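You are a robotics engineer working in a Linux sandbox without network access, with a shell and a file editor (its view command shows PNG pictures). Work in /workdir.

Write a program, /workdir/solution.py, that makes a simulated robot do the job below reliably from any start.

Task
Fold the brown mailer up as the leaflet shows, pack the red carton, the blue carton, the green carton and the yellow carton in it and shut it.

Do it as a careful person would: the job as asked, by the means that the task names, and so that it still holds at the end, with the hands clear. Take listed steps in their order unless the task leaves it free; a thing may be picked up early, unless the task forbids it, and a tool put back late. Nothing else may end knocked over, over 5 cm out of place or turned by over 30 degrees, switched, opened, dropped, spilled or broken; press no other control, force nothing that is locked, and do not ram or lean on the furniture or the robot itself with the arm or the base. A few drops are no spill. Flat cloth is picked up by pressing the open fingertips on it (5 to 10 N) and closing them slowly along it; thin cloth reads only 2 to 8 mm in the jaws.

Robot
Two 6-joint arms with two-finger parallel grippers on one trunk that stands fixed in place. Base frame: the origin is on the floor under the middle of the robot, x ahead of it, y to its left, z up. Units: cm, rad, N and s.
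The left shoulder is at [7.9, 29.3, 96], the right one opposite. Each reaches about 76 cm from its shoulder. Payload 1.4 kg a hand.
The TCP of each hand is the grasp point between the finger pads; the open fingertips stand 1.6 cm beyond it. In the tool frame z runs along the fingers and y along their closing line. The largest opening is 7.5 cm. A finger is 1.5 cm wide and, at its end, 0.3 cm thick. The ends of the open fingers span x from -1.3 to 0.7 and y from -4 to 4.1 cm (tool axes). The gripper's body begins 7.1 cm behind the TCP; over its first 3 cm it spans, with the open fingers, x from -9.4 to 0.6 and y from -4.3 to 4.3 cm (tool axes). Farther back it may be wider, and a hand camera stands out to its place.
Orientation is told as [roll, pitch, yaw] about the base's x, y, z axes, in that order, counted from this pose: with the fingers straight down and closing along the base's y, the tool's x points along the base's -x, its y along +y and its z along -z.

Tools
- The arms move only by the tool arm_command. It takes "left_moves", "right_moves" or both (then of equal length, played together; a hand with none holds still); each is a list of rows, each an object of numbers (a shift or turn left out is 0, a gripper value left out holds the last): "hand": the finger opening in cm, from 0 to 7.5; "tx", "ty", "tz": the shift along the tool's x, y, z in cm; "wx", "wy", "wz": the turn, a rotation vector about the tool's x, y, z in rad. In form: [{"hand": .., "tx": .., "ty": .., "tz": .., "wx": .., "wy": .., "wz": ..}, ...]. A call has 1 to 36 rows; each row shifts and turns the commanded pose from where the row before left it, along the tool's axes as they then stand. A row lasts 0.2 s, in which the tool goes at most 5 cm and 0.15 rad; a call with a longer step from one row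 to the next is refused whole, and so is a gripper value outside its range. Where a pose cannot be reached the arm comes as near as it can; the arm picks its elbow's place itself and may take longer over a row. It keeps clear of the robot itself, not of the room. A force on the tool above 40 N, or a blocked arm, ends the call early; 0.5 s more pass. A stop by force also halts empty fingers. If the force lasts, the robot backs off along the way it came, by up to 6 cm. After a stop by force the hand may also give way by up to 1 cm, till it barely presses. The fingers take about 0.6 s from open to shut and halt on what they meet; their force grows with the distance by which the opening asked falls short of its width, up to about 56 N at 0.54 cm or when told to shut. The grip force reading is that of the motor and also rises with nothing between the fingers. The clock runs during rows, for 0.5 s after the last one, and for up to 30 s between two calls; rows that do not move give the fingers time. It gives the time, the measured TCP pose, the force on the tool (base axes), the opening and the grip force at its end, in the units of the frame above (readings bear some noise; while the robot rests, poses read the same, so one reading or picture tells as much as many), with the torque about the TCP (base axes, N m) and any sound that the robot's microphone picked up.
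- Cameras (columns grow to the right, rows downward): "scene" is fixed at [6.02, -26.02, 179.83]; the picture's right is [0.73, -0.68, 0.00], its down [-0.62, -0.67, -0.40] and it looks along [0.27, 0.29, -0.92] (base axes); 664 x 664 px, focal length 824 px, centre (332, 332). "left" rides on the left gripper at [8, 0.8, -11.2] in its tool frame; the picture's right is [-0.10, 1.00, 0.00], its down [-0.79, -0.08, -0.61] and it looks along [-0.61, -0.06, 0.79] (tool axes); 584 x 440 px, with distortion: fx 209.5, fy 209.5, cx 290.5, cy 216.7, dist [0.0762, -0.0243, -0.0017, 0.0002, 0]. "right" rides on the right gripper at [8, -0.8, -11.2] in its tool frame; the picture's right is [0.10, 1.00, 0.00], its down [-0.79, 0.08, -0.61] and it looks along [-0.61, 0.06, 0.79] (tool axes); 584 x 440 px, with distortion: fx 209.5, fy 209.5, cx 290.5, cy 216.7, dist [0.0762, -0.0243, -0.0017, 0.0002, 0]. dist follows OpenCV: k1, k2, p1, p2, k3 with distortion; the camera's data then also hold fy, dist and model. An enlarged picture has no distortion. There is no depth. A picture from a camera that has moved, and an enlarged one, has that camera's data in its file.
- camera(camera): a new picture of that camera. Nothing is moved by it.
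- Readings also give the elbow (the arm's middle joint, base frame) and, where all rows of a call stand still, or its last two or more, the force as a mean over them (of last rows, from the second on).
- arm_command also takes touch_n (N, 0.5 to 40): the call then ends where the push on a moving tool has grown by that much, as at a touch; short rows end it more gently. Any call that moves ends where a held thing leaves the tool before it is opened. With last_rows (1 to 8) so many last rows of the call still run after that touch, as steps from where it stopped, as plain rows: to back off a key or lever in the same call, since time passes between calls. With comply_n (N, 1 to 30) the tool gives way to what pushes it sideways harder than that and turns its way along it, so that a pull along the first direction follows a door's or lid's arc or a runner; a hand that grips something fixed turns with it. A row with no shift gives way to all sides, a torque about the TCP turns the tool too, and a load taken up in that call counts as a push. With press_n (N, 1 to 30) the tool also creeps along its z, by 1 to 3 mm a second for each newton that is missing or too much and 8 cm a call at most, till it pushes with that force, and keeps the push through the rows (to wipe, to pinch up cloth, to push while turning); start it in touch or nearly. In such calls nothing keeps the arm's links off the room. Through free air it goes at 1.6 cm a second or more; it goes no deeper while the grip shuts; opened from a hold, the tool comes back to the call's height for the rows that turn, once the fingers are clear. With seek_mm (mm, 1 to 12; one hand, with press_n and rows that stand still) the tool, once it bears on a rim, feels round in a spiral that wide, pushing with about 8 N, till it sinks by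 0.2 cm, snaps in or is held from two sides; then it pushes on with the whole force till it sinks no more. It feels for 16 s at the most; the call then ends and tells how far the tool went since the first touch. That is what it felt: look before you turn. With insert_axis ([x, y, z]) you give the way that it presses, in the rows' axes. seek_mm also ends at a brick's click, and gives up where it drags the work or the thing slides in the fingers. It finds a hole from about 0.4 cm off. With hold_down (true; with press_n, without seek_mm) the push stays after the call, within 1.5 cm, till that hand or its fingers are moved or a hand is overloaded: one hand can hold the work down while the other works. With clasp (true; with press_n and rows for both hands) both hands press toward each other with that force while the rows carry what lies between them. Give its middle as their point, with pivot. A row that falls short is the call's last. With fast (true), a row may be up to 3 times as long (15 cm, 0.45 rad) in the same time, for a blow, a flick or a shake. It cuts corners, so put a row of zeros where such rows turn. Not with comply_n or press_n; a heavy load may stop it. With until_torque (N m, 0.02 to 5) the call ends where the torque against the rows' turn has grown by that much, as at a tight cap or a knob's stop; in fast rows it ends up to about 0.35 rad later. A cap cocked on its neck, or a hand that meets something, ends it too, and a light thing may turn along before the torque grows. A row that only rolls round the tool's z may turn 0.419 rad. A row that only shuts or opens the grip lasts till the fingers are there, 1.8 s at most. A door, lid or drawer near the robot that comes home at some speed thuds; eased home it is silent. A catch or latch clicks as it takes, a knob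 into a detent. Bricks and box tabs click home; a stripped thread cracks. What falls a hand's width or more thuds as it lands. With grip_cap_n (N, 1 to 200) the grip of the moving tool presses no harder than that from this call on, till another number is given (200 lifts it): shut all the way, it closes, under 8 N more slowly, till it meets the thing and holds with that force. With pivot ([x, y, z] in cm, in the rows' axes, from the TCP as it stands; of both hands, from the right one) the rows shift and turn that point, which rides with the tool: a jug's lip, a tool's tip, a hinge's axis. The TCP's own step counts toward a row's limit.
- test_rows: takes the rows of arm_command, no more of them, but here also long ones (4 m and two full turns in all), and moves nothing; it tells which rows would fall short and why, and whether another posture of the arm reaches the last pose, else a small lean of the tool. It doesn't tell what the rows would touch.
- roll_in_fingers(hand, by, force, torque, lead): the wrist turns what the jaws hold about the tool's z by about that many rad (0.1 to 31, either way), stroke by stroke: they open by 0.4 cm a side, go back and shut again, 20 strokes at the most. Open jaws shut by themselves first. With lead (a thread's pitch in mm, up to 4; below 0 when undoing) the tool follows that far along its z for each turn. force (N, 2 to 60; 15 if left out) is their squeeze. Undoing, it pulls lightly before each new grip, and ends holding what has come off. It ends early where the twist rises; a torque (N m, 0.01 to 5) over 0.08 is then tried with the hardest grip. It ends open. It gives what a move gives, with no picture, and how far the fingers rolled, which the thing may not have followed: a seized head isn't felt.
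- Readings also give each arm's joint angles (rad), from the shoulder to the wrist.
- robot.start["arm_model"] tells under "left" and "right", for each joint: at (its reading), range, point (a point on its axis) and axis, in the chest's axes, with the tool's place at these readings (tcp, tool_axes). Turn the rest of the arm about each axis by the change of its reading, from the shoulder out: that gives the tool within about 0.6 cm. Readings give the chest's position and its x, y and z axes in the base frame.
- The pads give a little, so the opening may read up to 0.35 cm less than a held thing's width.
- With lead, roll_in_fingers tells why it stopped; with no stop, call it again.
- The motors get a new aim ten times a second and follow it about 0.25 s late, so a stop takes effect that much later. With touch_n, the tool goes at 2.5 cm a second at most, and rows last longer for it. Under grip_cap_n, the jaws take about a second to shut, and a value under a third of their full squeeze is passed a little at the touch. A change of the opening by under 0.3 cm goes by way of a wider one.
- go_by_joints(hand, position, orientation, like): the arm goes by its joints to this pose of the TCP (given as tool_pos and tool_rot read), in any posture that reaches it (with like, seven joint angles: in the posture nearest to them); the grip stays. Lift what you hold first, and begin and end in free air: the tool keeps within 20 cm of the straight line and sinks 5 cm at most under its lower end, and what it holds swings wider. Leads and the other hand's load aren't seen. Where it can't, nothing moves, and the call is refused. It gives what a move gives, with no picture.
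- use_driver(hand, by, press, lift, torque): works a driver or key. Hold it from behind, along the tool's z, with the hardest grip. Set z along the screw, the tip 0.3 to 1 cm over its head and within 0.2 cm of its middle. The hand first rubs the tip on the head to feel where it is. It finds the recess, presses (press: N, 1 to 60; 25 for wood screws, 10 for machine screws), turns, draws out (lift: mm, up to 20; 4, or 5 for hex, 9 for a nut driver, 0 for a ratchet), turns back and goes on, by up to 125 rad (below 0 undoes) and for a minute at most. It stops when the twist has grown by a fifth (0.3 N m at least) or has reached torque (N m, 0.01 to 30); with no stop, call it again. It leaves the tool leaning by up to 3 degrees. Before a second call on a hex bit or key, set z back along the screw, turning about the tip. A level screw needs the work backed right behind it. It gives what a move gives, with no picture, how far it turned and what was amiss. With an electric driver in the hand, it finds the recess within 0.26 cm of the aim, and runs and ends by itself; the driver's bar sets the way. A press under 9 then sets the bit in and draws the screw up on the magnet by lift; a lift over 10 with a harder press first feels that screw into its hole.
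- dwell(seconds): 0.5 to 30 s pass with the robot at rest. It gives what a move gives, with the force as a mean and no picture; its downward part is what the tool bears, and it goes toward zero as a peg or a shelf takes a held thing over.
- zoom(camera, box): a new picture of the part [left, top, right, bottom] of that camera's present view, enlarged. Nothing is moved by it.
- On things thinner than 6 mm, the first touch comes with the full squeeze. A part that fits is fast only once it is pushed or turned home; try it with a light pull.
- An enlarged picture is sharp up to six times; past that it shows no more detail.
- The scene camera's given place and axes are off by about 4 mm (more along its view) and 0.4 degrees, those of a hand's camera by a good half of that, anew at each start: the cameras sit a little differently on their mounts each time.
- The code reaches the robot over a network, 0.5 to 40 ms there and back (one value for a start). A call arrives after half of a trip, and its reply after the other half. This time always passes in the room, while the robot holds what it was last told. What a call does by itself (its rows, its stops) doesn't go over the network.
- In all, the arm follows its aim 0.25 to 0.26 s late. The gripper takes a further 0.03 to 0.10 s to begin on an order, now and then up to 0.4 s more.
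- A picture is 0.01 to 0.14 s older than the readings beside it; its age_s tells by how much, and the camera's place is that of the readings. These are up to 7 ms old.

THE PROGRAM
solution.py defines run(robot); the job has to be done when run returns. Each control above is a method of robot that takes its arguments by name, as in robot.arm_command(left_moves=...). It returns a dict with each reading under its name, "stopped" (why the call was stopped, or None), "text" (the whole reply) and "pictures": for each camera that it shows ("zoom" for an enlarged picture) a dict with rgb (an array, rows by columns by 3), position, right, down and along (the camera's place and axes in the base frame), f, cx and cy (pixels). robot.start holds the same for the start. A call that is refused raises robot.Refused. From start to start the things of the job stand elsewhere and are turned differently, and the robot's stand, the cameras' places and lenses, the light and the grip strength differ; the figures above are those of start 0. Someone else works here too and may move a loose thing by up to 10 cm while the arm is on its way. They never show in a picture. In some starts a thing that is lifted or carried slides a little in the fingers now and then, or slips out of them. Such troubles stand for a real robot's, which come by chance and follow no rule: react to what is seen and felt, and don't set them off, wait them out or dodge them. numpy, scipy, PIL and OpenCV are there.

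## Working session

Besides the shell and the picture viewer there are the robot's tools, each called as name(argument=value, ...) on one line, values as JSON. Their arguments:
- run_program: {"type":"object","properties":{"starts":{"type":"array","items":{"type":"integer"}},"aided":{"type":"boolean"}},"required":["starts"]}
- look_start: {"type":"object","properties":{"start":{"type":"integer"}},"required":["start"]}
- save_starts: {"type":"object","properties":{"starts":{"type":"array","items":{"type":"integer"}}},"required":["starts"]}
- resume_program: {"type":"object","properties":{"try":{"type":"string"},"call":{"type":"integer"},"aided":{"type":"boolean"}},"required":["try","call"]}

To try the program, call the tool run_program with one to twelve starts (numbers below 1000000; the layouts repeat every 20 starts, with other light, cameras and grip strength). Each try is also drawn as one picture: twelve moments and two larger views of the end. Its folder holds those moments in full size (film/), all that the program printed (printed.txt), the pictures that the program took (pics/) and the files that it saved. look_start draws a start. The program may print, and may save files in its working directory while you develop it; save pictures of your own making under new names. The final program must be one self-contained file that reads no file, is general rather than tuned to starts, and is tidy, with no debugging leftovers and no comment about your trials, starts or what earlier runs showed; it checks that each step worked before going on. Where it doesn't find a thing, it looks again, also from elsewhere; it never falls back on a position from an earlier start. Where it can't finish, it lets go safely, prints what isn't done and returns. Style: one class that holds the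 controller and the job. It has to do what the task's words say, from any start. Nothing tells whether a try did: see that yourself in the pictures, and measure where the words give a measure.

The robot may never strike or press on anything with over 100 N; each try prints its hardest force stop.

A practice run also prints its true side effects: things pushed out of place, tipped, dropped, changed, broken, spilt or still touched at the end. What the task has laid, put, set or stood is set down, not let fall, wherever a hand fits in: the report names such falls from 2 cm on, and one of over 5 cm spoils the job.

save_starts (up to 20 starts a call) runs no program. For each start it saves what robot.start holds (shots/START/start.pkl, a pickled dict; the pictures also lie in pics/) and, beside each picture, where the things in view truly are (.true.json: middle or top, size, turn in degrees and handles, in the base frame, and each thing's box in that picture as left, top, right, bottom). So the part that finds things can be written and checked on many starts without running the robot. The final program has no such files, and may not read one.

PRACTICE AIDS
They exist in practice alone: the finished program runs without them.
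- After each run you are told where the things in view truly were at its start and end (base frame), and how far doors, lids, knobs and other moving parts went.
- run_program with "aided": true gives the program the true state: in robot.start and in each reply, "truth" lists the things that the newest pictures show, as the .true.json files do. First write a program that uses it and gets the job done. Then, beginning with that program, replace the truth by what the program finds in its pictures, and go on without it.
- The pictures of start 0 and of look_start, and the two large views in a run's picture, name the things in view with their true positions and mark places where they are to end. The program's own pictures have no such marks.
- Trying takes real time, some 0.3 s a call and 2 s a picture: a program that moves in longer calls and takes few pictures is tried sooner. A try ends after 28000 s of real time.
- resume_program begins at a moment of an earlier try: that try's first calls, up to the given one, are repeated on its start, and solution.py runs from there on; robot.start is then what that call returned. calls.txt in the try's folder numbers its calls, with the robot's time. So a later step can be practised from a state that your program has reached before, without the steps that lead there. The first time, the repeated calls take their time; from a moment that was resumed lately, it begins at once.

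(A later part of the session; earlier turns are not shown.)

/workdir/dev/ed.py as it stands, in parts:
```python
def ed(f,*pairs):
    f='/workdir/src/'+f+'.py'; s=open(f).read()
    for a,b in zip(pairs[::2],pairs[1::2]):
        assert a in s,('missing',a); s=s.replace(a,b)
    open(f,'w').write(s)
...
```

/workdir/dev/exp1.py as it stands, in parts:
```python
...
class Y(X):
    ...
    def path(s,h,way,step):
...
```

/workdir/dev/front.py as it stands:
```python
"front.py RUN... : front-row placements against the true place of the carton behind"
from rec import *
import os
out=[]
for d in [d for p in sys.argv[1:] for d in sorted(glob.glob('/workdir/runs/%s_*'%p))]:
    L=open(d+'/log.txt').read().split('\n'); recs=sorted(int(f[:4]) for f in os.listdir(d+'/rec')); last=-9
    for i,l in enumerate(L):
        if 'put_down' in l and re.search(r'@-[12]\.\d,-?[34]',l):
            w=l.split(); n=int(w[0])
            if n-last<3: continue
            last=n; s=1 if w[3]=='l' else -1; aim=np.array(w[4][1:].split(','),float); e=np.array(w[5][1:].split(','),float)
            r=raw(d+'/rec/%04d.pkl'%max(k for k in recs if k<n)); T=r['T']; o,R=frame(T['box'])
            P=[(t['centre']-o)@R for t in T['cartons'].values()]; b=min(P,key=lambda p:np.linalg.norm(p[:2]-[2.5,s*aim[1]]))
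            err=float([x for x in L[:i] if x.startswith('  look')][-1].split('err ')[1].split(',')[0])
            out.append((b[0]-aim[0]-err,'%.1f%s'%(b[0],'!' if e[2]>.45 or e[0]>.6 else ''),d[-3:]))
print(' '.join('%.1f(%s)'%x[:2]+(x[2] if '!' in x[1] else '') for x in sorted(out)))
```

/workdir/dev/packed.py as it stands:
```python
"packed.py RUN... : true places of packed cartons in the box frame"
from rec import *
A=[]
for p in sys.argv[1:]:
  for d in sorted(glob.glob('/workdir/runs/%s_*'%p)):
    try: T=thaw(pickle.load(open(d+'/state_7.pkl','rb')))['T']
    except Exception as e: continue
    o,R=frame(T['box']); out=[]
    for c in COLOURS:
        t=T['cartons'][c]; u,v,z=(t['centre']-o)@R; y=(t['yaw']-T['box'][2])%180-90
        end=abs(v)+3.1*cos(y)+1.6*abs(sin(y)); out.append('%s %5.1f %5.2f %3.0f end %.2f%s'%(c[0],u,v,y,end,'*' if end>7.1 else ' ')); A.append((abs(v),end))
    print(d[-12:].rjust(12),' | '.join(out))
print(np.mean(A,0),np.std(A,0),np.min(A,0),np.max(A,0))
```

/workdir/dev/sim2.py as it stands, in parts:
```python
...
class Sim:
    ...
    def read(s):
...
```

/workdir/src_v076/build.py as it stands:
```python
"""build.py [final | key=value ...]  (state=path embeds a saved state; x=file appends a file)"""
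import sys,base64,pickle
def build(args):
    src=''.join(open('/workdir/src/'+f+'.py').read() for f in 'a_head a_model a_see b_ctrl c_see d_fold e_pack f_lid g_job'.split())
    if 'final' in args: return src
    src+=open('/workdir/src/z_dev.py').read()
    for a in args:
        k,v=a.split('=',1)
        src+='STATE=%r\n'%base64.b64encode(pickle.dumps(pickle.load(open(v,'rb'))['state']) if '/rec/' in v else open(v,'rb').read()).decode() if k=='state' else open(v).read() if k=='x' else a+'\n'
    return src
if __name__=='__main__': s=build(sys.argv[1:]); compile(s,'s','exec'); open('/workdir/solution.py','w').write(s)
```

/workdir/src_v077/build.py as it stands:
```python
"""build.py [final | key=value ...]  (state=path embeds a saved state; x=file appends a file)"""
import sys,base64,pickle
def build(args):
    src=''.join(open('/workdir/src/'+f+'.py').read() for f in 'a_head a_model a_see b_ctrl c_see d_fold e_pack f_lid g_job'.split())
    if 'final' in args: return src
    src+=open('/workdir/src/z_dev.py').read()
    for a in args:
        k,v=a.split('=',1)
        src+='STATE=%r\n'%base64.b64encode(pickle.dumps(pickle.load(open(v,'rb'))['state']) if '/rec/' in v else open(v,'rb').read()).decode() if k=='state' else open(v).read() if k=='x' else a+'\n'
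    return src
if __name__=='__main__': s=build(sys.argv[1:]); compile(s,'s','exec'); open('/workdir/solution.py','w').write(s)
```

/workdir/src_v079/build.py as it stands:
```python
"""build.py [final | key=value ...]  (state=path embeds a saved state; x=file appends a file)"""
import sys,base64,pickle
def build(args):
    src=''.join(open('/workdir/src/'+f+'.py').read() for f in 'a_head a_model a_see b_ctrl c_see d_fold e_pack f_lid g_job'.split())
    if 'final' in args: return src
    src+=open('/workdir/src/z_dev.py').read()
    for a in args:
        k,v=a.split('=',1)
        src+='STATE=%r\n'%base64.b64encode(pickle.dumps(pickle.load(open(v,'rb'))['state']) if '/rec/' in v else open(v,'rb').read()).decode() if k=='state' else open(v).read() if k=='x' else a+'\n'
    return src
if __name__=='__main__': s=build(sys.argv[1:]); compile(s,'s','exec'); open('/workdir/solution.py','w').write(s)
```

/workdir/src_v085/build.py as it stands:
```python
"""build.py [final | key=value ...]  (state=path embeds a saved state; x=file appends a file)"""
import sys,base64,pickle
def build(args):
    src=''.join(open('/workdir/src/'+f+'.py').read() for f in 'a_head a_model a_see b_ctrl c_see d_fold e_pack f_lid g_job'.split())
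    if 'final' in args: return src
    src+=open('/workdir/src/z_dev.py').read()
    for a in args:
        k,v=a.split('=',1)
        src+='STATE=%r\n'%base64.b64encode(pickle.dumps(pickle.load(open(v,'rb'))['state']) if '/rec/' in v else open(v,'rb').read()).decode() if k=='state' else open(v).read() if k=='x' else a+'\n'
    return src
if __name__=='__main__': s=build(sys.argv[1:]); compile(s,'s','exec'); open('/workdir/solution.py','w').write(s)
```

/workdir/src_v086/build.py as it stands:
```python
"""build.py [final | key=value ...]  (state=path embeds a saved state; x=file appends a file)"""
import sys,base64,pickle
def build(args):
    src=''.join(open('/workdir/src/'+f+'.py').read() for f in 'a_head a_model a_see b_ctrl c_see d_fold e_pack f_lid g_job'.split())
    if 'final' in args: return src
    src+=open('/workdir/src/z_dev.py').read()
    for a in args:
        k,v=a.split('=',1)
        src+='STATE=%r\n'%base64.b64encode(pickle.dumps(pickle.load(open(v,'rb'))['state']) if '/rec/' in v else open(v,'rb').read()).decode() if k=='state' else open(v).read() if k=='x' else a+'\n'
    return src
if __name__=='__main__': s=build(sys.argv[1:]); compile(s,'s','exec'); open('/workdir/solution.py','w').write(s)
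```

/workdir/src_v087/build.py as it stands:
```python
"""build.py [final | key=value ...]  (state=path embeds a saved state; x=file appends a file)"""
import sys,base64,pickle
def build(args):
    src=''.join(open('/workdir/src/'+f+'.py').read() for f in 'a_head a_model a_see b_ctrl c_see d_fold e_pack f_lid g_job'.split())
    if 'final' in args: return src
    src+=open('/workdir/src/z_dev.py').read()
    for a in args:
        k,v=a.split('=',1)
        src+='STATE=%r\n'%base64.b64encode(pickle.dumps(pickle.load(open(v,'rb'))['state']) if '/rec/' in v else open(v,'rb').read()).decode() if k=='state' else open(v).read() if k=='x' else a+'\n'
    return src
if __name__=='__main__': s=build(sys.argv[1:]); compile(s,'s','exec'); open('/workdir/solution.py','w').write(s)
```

```bash
cd /workdir; python3 dev/front.py 092; python3 dev/packed.py 092; python3 dev/sum.py 092 | cut -c1-260; for d in runs/092_*; do echo $d; grep -E "put_down" $d/log.txt | grep -E "@-[12]\.[0-9],-?3" | cut -c1-110; done
```

```text
3.6(1.9) 3.6(2.2) 3.6(2.0!)173 3.7(2.3) 3.7(2.3) 3.8(2.2) 3.9(2.3) 3.9(2.4) 3.9(2.3) 3.9(2.5) 3.9(2.4) 3.9(2.4) 4.0(2.4) 4.0(2.5) 4.1(2.6) 4.3(2.6)
092_start138 r   3.4  3.04   1 end 6.17  | b   3.4 -3.36   0 end 6.46  | g  -1.0  2.82  -1 end 5.94  | y  -1.1 -3.48   1 end 6.61 
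092_start143 r   3.4  2.77   0 end 5.87  | b   3.5 -3.55   0 end 6.65  | g  -0.9  3.77   1 end 6.90  | y  -1.1 -2.83  -1 end 5.96 
092_start160 r   3.4  3.33   0 end 6.43  | b   3.3 -3.18   0 end 6.28  | g  -1.0  3.16  -1 end 6.29  | y  -1.3 -3.44  -1 end 6.57 
092_start173 r   3.4  2.97   0 end 6.07  | b   3.4 -3.24   0 end 6.34  | g  -0.9  3.67  -3 end 6.85  | y  -1.3 -3.41  -2 end 6.57 
092_start211 r   3.5  3.24  -1 end 6.37  | b   3.3 -3.16   2 end 6.31  | g  -0.8  3.02   1 end 6.14  | y  -1.1 -3.28   0 end 6.38 
092_start243 r   3.4  3.23   0 end 6.33  | b   2.9 -3.26  -3 end 6.44  | g  -0.9  3.65   0 end 6.75  | y  -1.4 -3.13  -1 end 6.26 
092_start250 r   3.4  3.20   0 end 6.30  | b  -0.9  3.90  -1 end 7.03  | g   3.4 -3.10   0 end 6.20  | y  -1.2 -3.20   0 end 6.30 
/092_start91 r   3.3  3.32  -1 end 6.44  | b   3.4 -2.88   0 end 5.98  | g  -1.3  3.16   0 end 6.26  | y  -1.1 -3.14   2 end 6.29 
[3.25 6.37] [0.27 0.27] [2.77 5.87] [3.9  7.03]
## 91 <CAL left 15 0.14,0.09,0.11,0.15,0.23,0.10> |1@81 |2@83 Lbe16 B28 Lbe33 B89 |3@135 F48 F94 |4@187 Lbe81 Lfe80 Rbe84 Rfe80 |5@274 Ro48 Ro90 Lo47 Lo90 |6@371 |7@476 T69 Lw97 Rw98(+4?) |8@554 Lid32 T71 Lid93 T87 Lid93 T83(-5?) |9@616 {The mailer is folded, 
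## 138 |1@81 |2@83 Rbe17 B24 Rbe31 B90 |3@133 F50 F89 |4@183 Lbe83 Lfe81 Rbe80 Rfe84 |5@270 Ro48 Ro90 Lo47 Lo90 |6@357 |7@469 T67(+4) Lw97 Rw93 |8@544 Lid30 T67 Lid96(+5) T90 Lid96(+4?) T96(+8?) |9@605 {The mailer is folded, packed and shut.} END box 37.4,-8.5
## 143 |1@79 |2@81 Rbe16 <GUARD 105 pose> B29 Rbe31 B90 |3@132 F49 F91 |4@182 Lbe82 Lfe84 Rbe81 Rfe84(+4) |5@269 Ro48 Ro90 Lo48 Lo90 |6@381 {moving green carton: hand does not see green carton clearly} |7@528 T67 Lw97 Rw99(+5?) |8@604 Lid31 T67 <W 652 6> Lid93
## 160 |1@81 |2@119 Lbe14 B13 Lbe30 B27 Lbe34 B89 |3@191 F52 F89 |4@241 Lbe81 Lfe81 Rbe85 Rfe85 |5@328 Ro47 Ro90 Lo48 Lo90 |6@431 |7@596 T68(+5) Lw93 Rw96 |8@672 Lid29 T66 Lid92(+4) T100(+10?) Lid96(+5?) T96(+8?) |9@736 {The mailer is folded, packed and shut.}
## 173 |1@79 |2@81 Lbe15 B29 Lbe32 B89 |3@132 <W 144 6> <W 151 16> F52 F89 |4@200 Lbe80 Lfe84 Rbe84 Rfe84 |5@287 Ro47 Ro90 Lo48 Lo90 |6@381 |7@534 T67 Lw93 Rw96 |8@612 Lid31 T67 Lid99(+9) T136(+47) <GUARD 660 T 90>136(89)> Lid95(+4?) T86 |9@677 {The mailer is 
## 211 <CAL left 15 0.19,0.11,0.18,0.19,0.41,0.12> |1@81 |2@83 Lbe15 B28 Lbe33 B88 |3@135 F47 F95 |4@187 Lbe80 Lfe84 Rbe85 Rfe82 |5@274 Ro47 Ro90 Lo48 Lo90 |6@374 |7@467 T71(+4) Lw95 Rw95 |8@545 Lid31 T71 Lid96(+5) T92(+4) Lid94 T93(+5?) |9@612 {The mailer is 
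## 243 |1@79 |2@81 Rbe13 B29 Rbe31 B90 |3@132 F50 F88 |4@182 Lbe76 Lfe84 Rbe84 Rfe80 |5@269 Ro45 Ro90 Lo47 Lo89 Lo90 |6@422 {moving blue carton: hand does not see blue carton clearly} |7@549 T65 Lw93 Rw96 |8@624 Lid30 T67(+4?) Lid94(+5) T96(+5) Lid96(+5?) T95(
## 250 <CAL left 14 0.16,0.10,0.13,0.11,0.31,0.15> |1@79 |2@98 Rbe10 B29 Rbe31 B90 |3@149 F49 F95 |4@201 Lbe83 Lfe80 Rbe83 Rfe80 |5@288 Ro47 Ro90 Lo48 Lo90 |6@377 {moving yellow carton: hand does not see yellow carton clearly} |7@509 T72(+4) Lw93 Rw97 |8@587 L
runs/092_start138
441 656 put_down l @-1.5,3.4,1.5 e0.3,-0.0,0.1 F-2,2,2 w3.11  box 36.7,-8.3,-0.3/0
442 658 put_down l @-1.5,3.4,1.5 e0.3,-0.0,0.1 F-0,-0,1 w3.99  box 36.5,-8.1,1.7/0
461 683 put_down r @-1.5,3.4,1.5 e0.1,-0.0,-0.1 F-3,2,2 w3.07  box 36.5,-8.1,1.7/0
462 684 put_down r @-1.5,3.4,1.5 e0.2,-0.1,-0.1 F2,-0,0 w3.89  box 36.2,-8.2,0.7/0 F=84
runs/092_start143
489 689 put_down l @-1.5,3.3,1.5 e0.2,0.1,-0.2 F-0,0,2 w3.10  box 37.4,7.3,-0.4/0
490 690 put_down l @-1.5,3.3,1.5 e0.3,-0.0,-0.2 F0,-1,2 w4.02  box 37.4,7.4,2.6/0
515 722 put_down l @-1.5,-3.2,1.5 e0.2,-0.0,-0.1 F-0,-0,1 w3.12  box 37.4,7.4,2.6/0
516 724 put_down l @-1.5,-3.2,1.5 e0.2,-0.1,-0.1 F-0,-0,1 w4.02  box 37.0,7.5,4.6/0
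runs/092_start160
568 825 put_down l @-1.5,3.4,1.5 e0.3,-0.2,0.1 F-1,1,2 w3.12  box 33.8,1.0,1.1/0
569 827 put_down l @-1.5,3.4,1.5 e0.4,-0.2,0.1 F0,-0,2 w4.01  box 33.5,1.1,3.1/0 F=86
588 854 put_down r @-1.5,3.4,1.5 e0.2,-0.2,-0.1 F1,1,2 w3.12  box 33.5,1.1,3.1/0
589 855 put_down r @-1.5,3.4,1.5 e0.4,-0.2,-0.1 F-2,2,2 w4.04  box 33.5,1.1,3.1/0
runs/092_start173
506 709 put_down l @-1.5,3.3,1.5 e0.7,-0.1,0.0 F0,-0,4 w3.08  box 33.4,7.7,0.3/0
507 711 put_down l @-1.5,3.3,1.5 e0.7,-0.2,0.1 F1,-2,-1 w3.88  box 33.7,8.0,4.3/0 F=82
526 737 put_down r @-1.5,3.4,1.5 e0.3,0.1,0.0 F0,1,2 w3.10  box 34.0,8.5,6.3/0
527 738 put_down r @-1.5,3.4,1.5 e0.4,-0.1,0.0 F-3,3,1 w4.00  box 33.6,8.3,4.3/0
runs/092_start211
439 665 put_down l @-1.5,3.4,1.5 e0.2,-0.1,0.0 F-1,0,5 w3.13  box 39.6,4.1,-0.7/0
440 666 put_down l @-1.5,3.4,1.5 e0.2,-0.1,-0.1 F-2,1,2 w4.01  box 39.5,4.1,1.3/0 F=83
459 692 put_down r @-1.5,3.3,1.5 e0.1,-0.1,0.1 F-2,2,2 w3.11  box 39.5,4.1,1.3/0
460 693 put_down r @-1.5,3.3,1.5 e0.3,-0.1,0.1 F-2,2,1 w4.01  box 39.2,4.0,0.3/0
runs/092_start243
518 769 put_down l @-1.5,3.4,1.5 e0.1,0.2,-0.0 F-0,-1,2 w3.08  box 37.3,7.3,1.3/0
519 770 put_down l @-1.5,3.4,1.5 e0.1,0.1,-0.1 F-1,-1,0 w3.88  box 36.9,7.3,2.3/0
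540 802 put_down l @-1.5,-3.2,1.5 e0.0,0.1,0.0 F-1,0,4 w3.13  box 36.9,7.3,2.3/0
541 804 put_down l @-1.5,-3.2,1.5 e-0.0,0.1,0.1 F0,-1,-0 w3.98  box 36.7,7.3,3.3/0
runs/092_start250
437 653 put_down l @-1.5,3.4,1.5 e0.0,0.0,-0.0 F-1,1,1 w3.10  box 37.4,2.2,0.2/0
438 655 put_down l @-1.5,3.4,1.5 e0.1,0.0,-0.1 F1,-0,1 w3.91  box 37.1,2.3,2.2/0 F=86
498 719 put_down r @-1.5,3.4,1.5 e0.2,-0.1,0.0 F-0,1,1 w3.12  box 37.2,2.3,2.2/0
499 720 put_down r @-1.5,3.4,1.5 e0.2,-0.2,-0.1 F-3,3,1 w4.01  box 36.9,2.2,0.2/0
runs/092_start91
444 652 put_down l @-1.5,3.4,1.5 e0.2,-0.1,0.1 F-2,1,4 w3.14  box 39.4,4.2,-0.5/0
445 653 put_down l @-1.5,3.4,1.5 e0.3,-0.1,0.1 F-1,-0,2 w4.01  box 39.2,4.4,1.5/0
465 679 put_down r @-1.5,3.4,1.5 e0.0,-0.0,0.0 F-0,1,2 w3.09  box 39.2,4.4,1.5/0
466 680 put_down r @-1.5,3.4,1.5 e0.3,-0.2,0.0 F-3,2,2 w3.90  box 39.3,4.0,-2.5/0 F=84
```

```bash
cd /workdir; python3 - <<'E'
import sys; sys.path.insert(0,'dev')
from ed import ed
ed('e_pack',"slots = [(2.3, 3.35, 16), (-1.5, 3.35, 6.5), (2.3, -3.2, 16), (-1.5, -3.2, 6.5)]\n","slots = list(SLOTS)\n")
ed('a_head',"CARTON = np.array([6.2, 3.2, 2.0])\n","""CARTON = np.array([6.2, 3.2, 2.0])

# Their places in the box: u, v, and the lean ahead that keeps the wrist off the upright lid.
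SLOTS = [(2.3, 3.35, 16), (-1.5, 3.35, 5.5), (2.3, -3.2, 16), (-1.5, -3.2, 5.5)]
""")
ed('g_job',"""            completed.append(attempt)
        completed = []
""","""            completed.append(attempt)
""")
ed('g_job',"""        def bend(attempt):
""","""        completed = []

        def bend(attempt):
""")
E
python3 src/build.py final; diff solution.py solution_v087.txt; python3 -c "import ast;ast.parse(open('solution.py').read())"; awk 'length>120' solution.py | wc -l; cp solution.py solution_v093.txt; rm -rf src_v093; cp -r src src_v093
```

```text
64,66d63
< # Their places in the box: u, v, and the lean ahead that keeps the wrist off the upright lid.
< SLOTS = [(2.3, 3.35, 16), (-1.5, 3.35, 5.5), (2.3, -3.2, 16), (-1.5, -3.2, 5.5)]
< 
868a866
> 
1313c1311
<         place, rest = self.box, self.fold['front']
---
>         rest = self.fold['front']
1317,1319c1315
<         push = [touch(4.5, a, min((a - rest) / 12, 3.8)) for a in np.linspace(rest, 135, 5)]
<         release = [touch(4.6, a) for a in (135, 110, 85, 65)]
<         self.go(s, *push, step=0.9)
---
>         self.go(s, *[touch(4.5, a, min((a - rest) / 12, 3.8)) for a in np.linspace(rest, 135, 5)], step=0.9)
1322,1324d1317
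<         if np.linalg.norm((self.box - place)[:2]) > 0.4:    # the mailer has slid under the fingertip
<             self.go(s, *release[1:], *push[1:], step=0.9)
<             self.glance()
1326c1319
<         self.go(s, *release, step=1.2)
---
>         self.go(s, *[touch(4.6, a) for a in (135, 110, 85, 65)], step=1.2)
1533c1526
<     def put_down(self, s, *ways):
---
>     def put_down(self, s, way):
1536c1529
<             self.go(s, *[Way(way.p, way.R) for way in ways], step=0.5, carrying=True, touch_n=20)
---
>             self.go(s, Way(way.p, way.R), step=0.5, carrying=True, touch_n=20)
1599,1602c1592
<         """Puts a carton in the next free quarter of the box, if it lies well for that.
< 
<         The second of a row comes down clear of the first and then closes up, which leaves room for the lid's wings.
<         """
---
>         """Puts a carton in the next free quarter of the box, if it lies well for that."""
1610c1600
<         slots = list(SLOTS)
---
>         slots = [(2.2, 3.65, 16), (-1.8, 3.65, 2), (2.2, -3.65, 16), (-1.8, -3.65, 2)]
1616d1605
<         wide = v + np.copysign(0.75, v) * (len(slots) % 2)
1624,1626c1613,1614
<         self.settle(s, Way(vec(u - 0.03 * ahead, wide, low + 2.9)), step=1.2, carrying=True)
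<         self.put_down(s, Way(vec(u - 0.015 * ahead, wide, low + 1.8)), Way(vec(u - 0.007 * ahead, v, low + 1.2)),
<                       Way(vec(u, v, low + CARD + 0.35)))
---
>         self.settle(s, Way(vec(u - 0.03 * ahead, v, low + 2.9)), step=1.2, carrying=True)
>         self.put_down(s, Way(vec(u, v, low + CARD + 0.35), R))
1807,1808d1794
<         completed = []
< 
1811c1797
<             if attempt - 1 in completed and self.fold[hinge] > least - 25:
---
>             if attempt and self.fold[hinge] > least - 25:
1814d1799
<             completed.append(attempt)
1901d1885
<         self.go(s, Way(), wait=5)
1904c1888
<             raise InterruptedError('the lid does not stay shut')
---
>             raise InterruptedError('the lid has sprung open')
0
```

run_program(starts=[260,261,262,263,264,265,266,267,268,269])

```text
start 260: the program ran to its end; ended at 1056 s after 740 calls; force stops 0; side effects: none; picture: runs/093_start260/film.png
truly, at the start (base frame, cm): brown mailer middle [23.4, 1.6, 74.1], turned -111.0 degrees; red carton middle [45.8, 15.9, 75.0], turned -175.0 degrees; brown mailer inside top [23.8, 1.4, 74.3], turned -111.0 degrees; blue carton middle [39.7, -17.5, 75.0], turned -94.0 degrees; green carton middle [49.7, 22.9, 75.0], turned 155.0 degrees; yellow carton middle [50.1, -17.6, 75.0], turned -53.0 degrees; brown mailer right back ear middle [26.8, -11.2, 74.1], turned to 0.0 degrees (shut 90.0, open 0.0); brown mailer right lid wing middle [34.6, -13.1, 74.1], turned to 0.0 degrees (shut 90.0, open 0.0); brown mailer right outer wall middle [19.2, -9.2, 74.1], turned to -0.0 degrees (shut 90.0, open 0.0); brown mailer right wall top middle [18.1, -12.1, 74.1], turned to -0.0 degrees (shut 90.0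, open 0.0); brown mailer back wall middle [30.8, -1.3, 74.1], turned to -0.0 degrees (shut 90.0, open 0.0); brown mailer left wall top middle [28.7, 15.3, 74.1], turned to -0.0 degrees (shut 90.0, open 0.0); brown mailer lid middle [38.0, -4.1, 74.1], turned to -0.0 degrees (shut 90.0, open 0.0); brown mailer left inner wall middle [29.8, 18.1, 74.1], turned to -0.0 degrees (shut 90.0, open 0.0); brown mailer right inner wall middle [17.0, -14.9, 74.1], turned to -0.0 degrees (shut 90.0, open 0.0); brown mailer left outer wall middle [27.6, 12.4, 74.1], turned to -0.0 degrees (shut 90.0, open 0.0)
truly, at the end (base frame, cm): brown mailer middle [34.1, 1.7, 74.1], turned -89.0 degrees; brown mailer inside top [34.5, 1.7, 74.3], turned -89.0 degrees; blue carton middle [37.5, -1.2, 75.3], turned 92.0 degrees; yellow carton middle [32.9, -1.8, 75.3], turned -87.0 degrees; brown mailer right wall top middle [34.3, -6.9, 79.7], turned to 80.4 degrees (shut 90.0, open 0.0); brown mailer left wall top middle [33.9, 10.2, 79.7], turned to 81.1 degrees (shut 90.0, open 0.0); brown mailer right outer wall middle [34.3, -7.2, 76.9], turned to 89.6 degrees (shut 90.0, open 0.0); brown mailer left outer wall middle [33.8, 10.5, 76.9], turned to 89.5 degrees (shut 90.0, open 0.0); brown mailer right front ear middle [31.0, -6.9, 77.0], turned to 89.4 degrees (shut 90.0, open 0.0); brown mailer right inner wall middle [34.3, -6.5, 77.1], turned to 98.7 degrees (shut 90.0, open 0.0); brown mailer right back ear middle [37.1, -6.8, 76.7], turned to 89.5 degrees (shut 90.0, open 0.0); brown mailer right lid wing middle [34.3, -5.9, 77.4], turned to 94.6 degrees (shut 90.0, open 0.0); brown mailer left inner wall middle [33.9, 9.8, 77.1], turned to 98.1 degrees (shut 90.0, open 0.0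); brown mailer left front ear middle [30.6, 10.1, 77.0], turned to 89.4 degrees (shut 90.0, open 0.0); brown mailer left back ear middle [36.7, 10.2, 76.7], turned to 89.5 degrees (shut 90.0, open 0.0); brown mailer left lid wing middle [33.9, 9.2, 77.4], turned to 95.0 degrees (shut 90.0, open 0.0)
truly, parts that move: brown mailer right back ear turns from 90 (shut) to 0 (open) degrees: 0 at the start, -18.5 to 147.5 on the way, 89.5 at the end; brown mailer right lid wing turns from 90 (shut) to 0 (open) degrees: 0 at the start, 0 to 165.6 on the way, 94.6 at the end; brown mailer right outer wall turns from 90 (shut) to 0 (open) degrees: -0 at the start, -0 to 90.5 on the way, 89.6 at the end; brown mailer right wall top turns from 90 (shut) to 0 (open) degrees: -0 at the start, -0 to 99.2 on the way, 80.4 at the end; brown mailer back wall turns from 90 (shut) to 0 (open) degrees: -0 at the start, -0.1 to 150.9 on the way, 91.4 at the end; brown mailer left wall top turns from 90 (shut) to 0 (open) degrees: -0 at the start, -1 to 99.3 on the way, 81.1 at the end; brown mailer lid turns from 90 (shut) to 0 (open) degrees: -0 at the start, -3.1 to 91.3 on the way, 91.3 at the end; brown mailer left inner wall turns from 90 (shut) to 0 (open) degrees: -0 at the start, -0 to 109.5 on the way, 98.1 at the end
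moving the green carton: the hand does not see the green carton clearly
The mailer is folded, packed and shut.

start 261: the program ran to its end; ended at 988 s after 654 calls; force stops 0; side effects: none; picture: runs/093_start261/film.png
truly, at the start (base frame, cm): brown mailer middle [37.9, 5.3, 74.1], turned -81.0 degrees; red carton middle [59.8, 25.9, 75.0], turned -102.0 degrees; brown mailer inside top [38.3, 5.3, 74.3], turned -81.0 degrees; blue carton middle [51.1, -10.8, 75.0], turned -111.0 degrees; green carton middle [66.2, 14.7, 75.0], turned -64.0 degrees; yellow carton middle [58.8, -12.0, 75.0], turned 82.0 degrees; brown mailer right front ear middle [32.0, -6.6, 74.1], turned to -0.0 degrees (shut 90.0, open 0.0); brown mailer right wall top middle [40.3, -9.2, 74.1], turned to -0.0 degrees (shut 90.0, open 0.0); brown mailer right inner wall middle [40.8, -12.2, 74.1], turned to -0.0 degrees (shut 90.0, open 0.0); brown mailer right outer wall middle [39.8, -6.2, 74.1], turned to -0.0 degrees (shut 90.0, open 0.0); brown mailer left inner wall middle [35.0, 22.7, 74.1], turned to -0.0 degrees (shut 90.0, open 0.0); brown mailer left wall top middle [35.4, 19.8, 74.1], turned to -0.0 degrees (shut 90.0, open 0.0); brown mailer left outer wall middle [36.0, 16.7, 74.1], turned to -0.0 degrees (shut 90.0, open 0.0); brown mailer front wall middle [30.1, 4.0, 74.1], turned to 0.0 degrees (shut 90.0, open 0.0); brown mailer left back ear middle [43.8, 17.1, 74.1], turned to 0.0 degrees (shut 90.0, open 0.0); brown mailer left front ear middle [28.4, 14.6, 74.1], turned to -0.0 degrees (shut 90.0, open 0.0)
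truly, at the end (base frame, cm): brown mailer middle [37.6, 1.8, 74.1], turned -89.0 degrees; brown mailer inside top [38.0, 1.8, 74.3], turned -89.0 degrees; blue carton middle [41.0, -1.7, 75.3], turned 91.0 degrees; green carton middle [36.3, 5.5, 75.3], turned -90.0 degrees; yellow carton middle [36.3, -1.6, 75.3], turned 91.0 degrees; brown mailer right wall top middle [37.8, -6.8, 79.7], turned to 81.1 degrees (shut 90.0, open 0.0); brown mailer left wall top middle [37.4, 10.3, 79.7], turned to 80.1 degrees (shut 90.0, open 0.0); brown mailer right outer wall middle [37.8, -7.1, 76.9], turned to 89.6 degrees (shut 90.0, open 0.0); brown mailer left outer wall middle [37.4, 10.6, 76.9], turned to 89.6 degrees (shut 90.0, open 0.0); brown mailer right front ear middle [34.7, -6.8, 76.9], turned to 89.4 degrees (shut 90.0, open 0.0); brown mailer right inner wall middle [37.8, -6.4, 77.1], turned to 98.1 degrees (shut 90.0, open 0.0); brown mailer right lid wing middle [37.8, -5.9, 77.4], turned to 92.5 degrees (shut 90.0, open 0.0); brown mailer left inner wall middle [37.4, 9.9, 77.1], turned to 99.1 degrees (shut 90.0, open 0.0); brown mailer right back ear middle [40.6, -6.7, 76.7], turned to 89.5 degrees (shut 90.0, open 0.0); brown mailer left back ear middle [40.3, 10.3, 76.7], turned to 89.5 degrees (shut 90.0, open 0.0); brown mailer left front ear middle [34.3, 10.2, 76.9], turned to 89.4 degrees (shut 90.0, open 0.0)
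truly, parts that move: brown mailer right front ear turns from 90 (shut) to 0 (open) degrees: -0 at the start, -30.4 to 145.9 on the way, 89.4 at the end; brown mailer right wall top turns from 90 (shut) to 0 (open) degrees: -0 at the start, -0.9 to 98.7 on the way, 81.1 at the end; brown mailer right inner wall turns from 90 (shut) to 0 (open) degrees: -0 at the start, -0 to 110.3 on the way, 98.1 at the end; brown mailer right outer wall turns from 90 (shut) to 0 (open) degrees: -0 at the start, -0 to 90.5 on the way, 89.6 at the end; brown mailer left inner wall turns from 90 (shut) to 0 (open) degrees: -0 at the start, -0 to 111 on the way, 99.1 at the end; brown mailer left wall top turns from 90 (shut) to 0 (open) degrees: -0 at the start, -0 to 98.9 on the way, 80.1 at the end; brown mailer left outer wall turns from 90 (shut) to 0 (open) degrees: -0 at the start, -0 to 90.5 on the way, 89.6 at the end; brown mailer front wall turns from 90 (shut) to 0 (open) degrees: 0 at the start, 0 to 149.3 on the way, 86.5 at the end
The mailer is folded, packed and shut.

start 262: the program ran to its end; ended at 955 s after 634 calls; force stops 0; side effects: none; picture: runs/093_start262/film.png
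truly, at the start (base frame, cm): brown mailer middle [39.9, 1.2, 74.1], turned -101.0 degrees; red carton middle [65.7, 11.1, 75.0], turned -68.0 degrees; brown mailer inside top [40.3, 1.2, 74.3], turned -101.0 degrees; blue carton middle [55.6, -19.8, 75.0], turned -169.0 degrees; green carton middle [53.4, 17.8, 75.0], turned 142.0 degrees; yellow carton middle [64.8, -20.6, 75.0], turned -136.0 degrees; brown mailer left front ear middle [34.3, 13.2, 74.1], turned to -0.0 degrees (shut 90.0, open 0.0); brown mailer front wall middle [32.2, 2.7, 74.1], turned to 0.0 degrees (shut 90.0, open 0.0); brown mailer left outer wall middle [42.1, 12.6, 74.1], turned to -0.0 degrees (shut 90.0, open 0.0); brown mailer right front ear middle [30.3, -7.9, 74.1], turned to -0.0 degrees (shut 90.0, open 0.0); brown mailer right inner wall middle [36.7, -16.1, 74.1], turned to -0.0 degrees (shut 90.0, open 0.0); brown mailer right wall top middle [37.2, -13.2, 74.1], turned to -0.0 degrees (shut 90.0, open 0.0); brown mailer left wall top middle [42.6, 15.7, 74.1], turned to -0.0 degrees (shut 90.0, open 0.0); brown mailer right outer wall middle [37.8, -10.2, 74.1], turned to -0.0 degrees (shut 90.0, open 0.0); brown mailer left inner wall middle [43.2, 18.6, 74.1], turned to -0.0 degrees (shut 90.0, open 0.0); brown mailer left back ear middle [49.5, 10.4, 74.1], turned to 0.0 degrees (shut 90.0, open 0.0)
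truly, at the end (base frame, cm): brown mailer middle [38.4, -1.0, 74.1], turned -86.0 degrees; red carton middle [41.3, 2.6, 75.3], turned -86.0 degrees; brown mailer inside top [38.8, -1.0, 74.3], turned -86.0 degrees; blue carton middle [41.8, -3.8, 75.3], turned -86.0 degrees; green carton middle [36.7, 2.3, 75.3], turned 92.0 degrees; yellow carton middle [37.3, -4.3, 75.3], turned -86.0 degrees; brown mailer right wall top middle [39.0, -9.5, 79.7], turned to 80.6 degrees (shut 90.0, open 0.0); brown mailer left wall top middle [37.9, 7.5, 79.7], turned to 80.9 degrees (shut 90.0, open 0.0); brown mailer right outer wall middle [39.0, -9.8, 76.9], turned to 89.6 degrees (shut 90.0, open 0.0); brown mailer right front ear middle [35.9, -9.7, 76.9], turned to 89.4 degrees (shut 90.0, open 0.0); brown mailer left outer wall middle [37.9, 7.8, 76.9], turned to 89.6 degrees (shut 90.0, open 0.0); brown mailer right inner wall middle [38.9, -9.1, 77.1], turned to 98.6 degrees (shut 90.0, open 0.0); brown mailer left back ear middle [40.7, 7.7, 76.7], turned to 89.5 degrees (shut 90.0, open 0.0); brown mailer right lid wing middle [39.0, -8.6, 77.4], turned to 93.3 degrees (shut 90.0, open 0.0); brown mailer left inner wall middle [37.9, 7.1, 77.1], turned to 98.3 degrees (shut 90.0, open 0.0); brown mailer right back ear middle [41.8, -9.3, 76.7], turned to 89.5 degrees (shut 90.0, open 0.0)
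truly, parts that move: brown mailer left front ear turns from 90 (shut) to 0 (open) degrees: -0 at the start, -37.6 to 146 on the way, 89.4 at the end; brown mailer front wall turns from 90 (shut) to 0 (open) degrees: 0 at the start, 0 to 151.2 on the way, 86.3 at the end; brown mailer left outer wall turns from 90 (shut) to 0 (open) degrees: -0 at the start, -0 to 90.5 on the way, 89.6 at the end; brown mailer right front ear turns from 90 (shut) to 0 (open) degrees: -0 at the start, -37.6 to 149.3 on the way, 89.4 at the end; brown mailer right inner wall turns from 90 (shut) to 0 (open) degrees: -0 at the start, -0 to 110.6 on the way, 98.6 at the end; brown mailer right wall top turns from 90 (shut) to 0 (open) degrees: -0 at the start, -1 to 98.4 on the way, 80.6 at the end; brown mailer left wall top turns from 90 (shut) to 0 (open) degrees: -0 at the start, -0 to 99 on the way, 80.9 at the end; brown mailer right outer wall turns from 90 (shut) to 0 (open) degrees: -0 at the start, -0.5 to 90.5 on the way, 89.6 at the end
The mailer is folded, packed and shut.

start 263: the program ran to its end; ended at 993 s after 665 calls; force stops 0; side effects: none; picture: runs/093_start263/film.png
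truly, at the start (base frame, cm): brown mailer middle [33.4, 13.6, 74.1], turned -90.0 degrees; red carton middle [42.4, 36.0, 75.0], turned 20.0 degrees; brown mailer inside top [33.8, 13.6, 74.3], turned -90.0 degrees; blue carton middle [49.9, -8.8, 75.0], turned -11.0 degrees; green carton middle [50.6, 34.1, 75.0], turned 70.0 degrees; yellow carton middle [55.6, -0.5, 75.0], turned 110.0 degrees; brown mailer left inner wall middle [33.3, 31.3, 74.1], turned to -0.0 degrees (shut 90.0, open 0.0); brown mailer left wall top middle [33.3, 28.3, 74.1], turned to -0.0 degrees (shut 90.0, open 0.0); brown mailer right inner wall middle [33.5, -4.1, 74.1], turned to -0.0 degrees (shut 90.0, open 0.0); brown mailer left front ear middle [25.6, 24.3, 74.1], turned to -0.0 degrees (shut 90.0, open 0.0); brown mailer left outer wall middle [33.3, 25.2, 74.1], turned to -0.0 degrees (shut 90.0, open 0.0); brown mailer right wall top middle [33.5, -1.1, 74.1], turned to -0.0 degrees (shut 90.0, open 0.0); brown mailer left back ear middle [41.1, 24.4, 74.1], turned to 0.0 degrees (shut 90.0, open 0.0)
truly, at the end (base frame, cm): brown mailer middle [37.7, 6.7, 74.1], turned -88.0 degrees; red carton middle [40.8, 9.9, 75.3], turned -87.0 degrees; brown mailer inside top [38.1, 6.7, 74.3], turned -88.0 degrees; blue carton middle [40.9, 3.5, 75.3], turned 93.0 degrees; green carton middle [36.4, 10.5, 75.3], turned -87.0 degrees; yellow carton middle [36.7, 3.2, 75.3], turned 93.0 degrees; brown mailer right wall top middle [38.1, -1.8, 79.7], turned to 81.0 degrees (shut 90.0, open 0.0); brown mailer left wall top middle [37.4, 15.2, 79.7], turned to 80.2 degrees (shut 90.0, open 0.0); brown mailer right outer wall middle [38.1, -2.2, 76.9], turned to 89.6 degrees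 (shut 90.0, open 0.0); brown mailer right front ear middle [35.0, -1.9, 76.9], turned to 89.4 degrees (shut 90.0, open 0.0); brown mailer left outer wall middle [37.4, 15.5, 76.9], turned to 89.6 degrees (shut 90.0, open 0.0); brown mailer right inner wall middle [38.1, -1.4, 77.1], turned to 98.1 degrees (shut 90.0, open 0.0); brown mailer right back ear middle [40.9, -1.7, 76.7], turned to 89.5 degrees (shut 90.0, open 0.0); brown mailer right lid wing middle [38.1, -0.8, 77.4], turned to 95.4 degrees (shut 90.0, open 0.0); brown mailer left back ear middle [40.2, 15.3, 76.7], turned to 89.5 degrees (shut 90.0, open 0.0); brown mailer left inner wall middle [37.4, 14.8, 77.1], turned to 98.9 degrees (shut 90.0, open 0.0)
truly, parts that move: brown mailer left inner wall turns from 90 (shut) to 0 (open) degrees: -0 at the start, -0 to 108.9 on the way, 98.9 at the end; brown mailer left wall top turns from 90 (shut) to 0 (open) degrees: -0 at the start, -0 to 98.6 on the way, 80.2 at the end; brown mailer right inner wall turns from 90 (shut) to 0 (open) degrees: -0 at the start, -0 to 110.8 on the way, 98.1 at the end; brown mailer left front ear turns from 90 (shut) to 0 (open) degrees: -0 at the start, -35.6 to 147.9 on the way, 89.4 at the end; brown mailer left outer wall turns from 90 (shut) to 0 (open) degrees: -0 at the start, -0 to 90.5 on the way, 89.6 at the end; brown mailer right wall top turns from 90 (shut) to 0 (open) degrees: -0 at the start, -0.9 to 98.2 on the way, 81 at the end; brown mailer left back ear turns from 90 (shut) to 0 (open) degrees: 0 at the start, -21.7 to 142.6 on the way, 89.5 at the end; brown mailer front wall turns from 90 (shut) to 0 (open) degrees: 0 at the start, 0 to 150.5 on the way, 85.9 at the end
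moving the yellow carton: the hand does not see the yellow carton clearly
The mailer is folded, packed and shut.

start 264: the program ran to its end; ended at 969 s after 682 calls; force stops 0; side effects: none; picture: runs/093_start264/film.png
truly, at the start (base frame, cm): brown mailer middle [30.6, 5.4, 74.1], turned -69.0 degrees; red carton middle [32.4, 26.9, 75.0], turned 143.0 degrees; brown mailer inside top [31.0, 5.6, 74.3], turned -69.0 degrees; blue carton middle [42.4, -15.6, 75.0], turned -40.0 degrees; green carton middle [46.8, 29.3, 75.0], turned 56.0 degrees; yellow carton middle [54.5, -10.2, 75.0], turned 56.0 degrees; brown mailer left back ear middle [34.1, 18.2, 74.1], turned to 0.0 degrees (shut 90.0, open 0.0); brown mailer left lid wing middle [41.8, 20.1, 74.1], turned to 0.0 degrees (shut 90.0, open 0.0); brown mailer left wall top middle [25.4, 19.1, 74.1], turned to -0.0 degrees (shut 90.0, open 0.0); brown mailer left outer wall middle [26.5, 16.2, 74.1], turned to -0.0 degrees (shut 90.0, open 0.0); brown mailer left inner wall middle [24.3, 21.9, 74.1], turned to 0.0 degrees (shut 90.0, open 0.0); brown mailer back wall middle [38.0, 8.2, 74.1], turned to -0.0 degrees (shut 90.0, open 0.0); brown mailer lid middle [45.3, 11.0, 74.1], turned to -0.0 degrees (shut 90.0, open 0.0); brown mailer left front ear middle [19.6, 12.7, 74.1], turned to -0.0 degrees (shut 90.0, open 0.0); brown mailer tuck flap middle [52.1, 13.7, 74.1], turned to -0.0 degrees (shut 90.0, open 0.0); brown mailer front wall middle [23.3, 2.6, 74.1], turned to 0.0 degrees (shut 90.0, open 0.0)
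truly, at the end (base frame, cm): brown mailer middle [37.6, -0.1, 74.1], turned -90.0 degrees; red carton middle [41.0, 2.9, 75.3], turned 90.0 degrees; brown mailer inside top [38.0, -0.2, 74.3], turned -90.0 degrees; blue carton middle [40.8, -3.6, 75.3], turned 90.0 degrees; green carton middle [36.6, 3.0, 75.3], turned -92.0 degrees; yellow carton middle [36.3, -3.5, 75.3], turned 89.0 degrees; brown mailer left wall top middle [37.7, 8.4, 79.7], turned to 80.8 degrees (shut 90.0, open 0.0); brown mailer right wall top middle [37.5, -8.7, 79.7], turned to 80.6 degrees (shut 90.0, open 0.0); brown mailer left outer wall middle [37.7, 8.7, 76.9], turned to 89.6 degrees (shut 90.0, open 0.0); brown mailer right outer wall middle [37.5, -9.0, 76.9], turned to 89.6 degrees (shut 90.0, open 0.0); brown mailer left inner wall middle [37.7, 8.0, 77.1], turned to 98.4 degrees (shut 90.0, open 0.0); brown mailer left front ear middle [34.6, 8.4, 76.9], turned to 89.4 degrees (shut 90.0, open 0.0); brown mailer right inner wall middle [37.6, -8.3, 77.1], turned to 98.6 degrees (shut 90.0, open 0.0); brown mailer left back ear middle [40.5, 8.3, 76.7], turned to 89.5 degrees (shut 90.0, open 0.0); brown mailer right front ear middle [34.5, -8.6, 76.9], turned to 89.4 degrees (shut 90.0, open 0.0); brown mailer left lid wing middle [37.7, 7.5, 77.4], turned to 92.7 degrees (shut 90.0, open 0.0)
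truly, parts that move: brown mailer left back ear turns from 90 (shut) to 0 (open) degrees: 0 at the start, -21.3 to 141.9 on the way, 89.5 at the end; brown mailer left lid wing turns from 90 (shut) to 0 (open) degrees: 0 at the start, 0 to 162.7 on the way, 92.7 at the end; brown mailer left wall top turns from 90 (shut) to 0 (open) degrees: -0 at the start, -0 to 98.8 on the way, 80.8 at the end; brown mailer left outer wall turns from 90 (shut) to 0 (open) degrees: -0 at the start, -0 to 90.5 on the way, 89.6 at the end; brown mailer left inner wall turns from 90 (shut) to 0 (open) degrees: 0 at the start, 0 to 111 on the way, 98.4 at the end; brown mailer back wall turns from 90 (shut) to 0 (open) degrees: -0 at the start, -0.1 to 152.1 on the way, 91.4 at the end; brown mailer lid turns from 90 (shut) to 0 (open) degrees: -0 at the start, -5.8 to 91.3 on the way, 91.3 at the end; brown mailer left front ear turns from 90 (shut) to 0 (open) degrees: -0 at the start, -27.4 to 146.7 on the way, 89.4 at the end
The mailer is folded, packed and shut.

start 265: the program ran to its end; ended at 954 s after 633 calls; force stops 0; side effects: none; picture: runs/093_start265/film.png
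truly, at the start (base frame, cm): brown mailer middle [28.4, 12.2, 74.1], turned -108.0 degrees; red carton middle [43.8, 31.5, 75.0], turned 138.0 degrees; brown mailer inside top [28.8, 12.1, 74.3], turned -108.0 degrees; blue carton middle [54.0, -16.3, 75.0], turned 176.0 degrees; green carton middle [52.7, 26.7, 75.0], turned -38.0 degrees; yellow carton middle [39.6, -14.4, 75.0], turned -95.0 degrees; brown mailer left wall top middle [33.0, 26.1, 74.1], turned to -0.0 degrees (shut 90.0, open 0.0); brown mailer left outer wall middle [32.1, 23.2, 74.1], turned to -0.0 degrees (shut 90.0, open 0.0); brown mailer left inner wall middle [34.0, 29.0, 74.1], turned to -0.0 degrees (shut 90.0, open 0.0); brown mailer left back ear middle [39.1, 19.9, 74.1], turned to 0.0 degrees (shut 90.0, open 0.0); brown mailer left front ear middle [24.4, 24.8, 74.1], turned to -0.0 degrees (shut 90.0, open 0.0); brown mailer left lid wing middle [46.3, 16.4, 74.1], turned to 0.0 degrees (shut 90.0, open 0.0); brown mailer back wall middle [35.9, 9.7, 74.1], turned to -0.0 degrees (shut 90.0, open 0.0); brown mailer front wall middle [20.9, 14.7, 74.1], turned to 0.0 degrees (shut 90.0, open 0.0); brown mailer lid middle [43.2, 7.2, 74.1], turned to -0.0 degrees (shut 90.0, open 0.0); brown mailer tuck flap middle [50.2, 4.9, 74.1], turned to -0.0 degrees (shut 90.0, open 0.0)
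truly, at the end (base frame, cm): brown mailer middle [36.9, 1.1, 74.1], turned -89.0 degrees; red carton middle [39.8, 4.6, 75.3], turned 91.0 degrees; brown mailer inside top [37.3, 1.1, 74.3], turned -89.0 degrees; blue carton middle [40.1, -2.0, 75.3], turned -89.0 degrees; yellow carton middle [35.5, -2.4, 75.3], turned -88.0 degrees; brown mailer left wall top middle [36.7, 9.6, 79.7], turned to 81.4 degrees (shut 90.0, open 0.0); brown mailer right wall top middle [37.0, -7.4, 79.7], turned to 80.8 degrees (shut 90.0, open 0.0); brown mailer left outer wall middle [36.7, 10.0, 76.9], turned to 89.5 degrees (shut 90.0, open 0.0); brown mailer right outer wall middle [37.0, -7.7, 76.9], turned to 89.6 degrees (shut 90.0, open 0.0); brown mailer left inner wall middle [36.7, 9.3, 77.1], turned to 97.8 degrees (shut 90.0, open 0.0); brown mailer left front ear middle [33.6, 9.6, 76.9], turned to 89.4 degrees (shut 90.0, open 0.0); brown mailer right front ear middle [33.8, -7.4, 76.9], turned to 89.4 degrees (shut 90.0, open 0.0); brown mailer right inner wall middle [37.0, -7.0, 77.1], turned to 98.4 degrees (shut 90.0, open 0.0); brown mailer left back ear middle [39.6, 9.7, 76.7], turned to 89.5 degrees (shut 90.0, open 0.0); brown mailer left lid wing middle [36.8, 8.8, 77.4], turned to 90.8 degrees (shut 90.0, open 0.0); brown mailer right back ear middle [39.8, -7.3, 76.7], turned to 89.5 degrees (shut 90.0, open 0.0)
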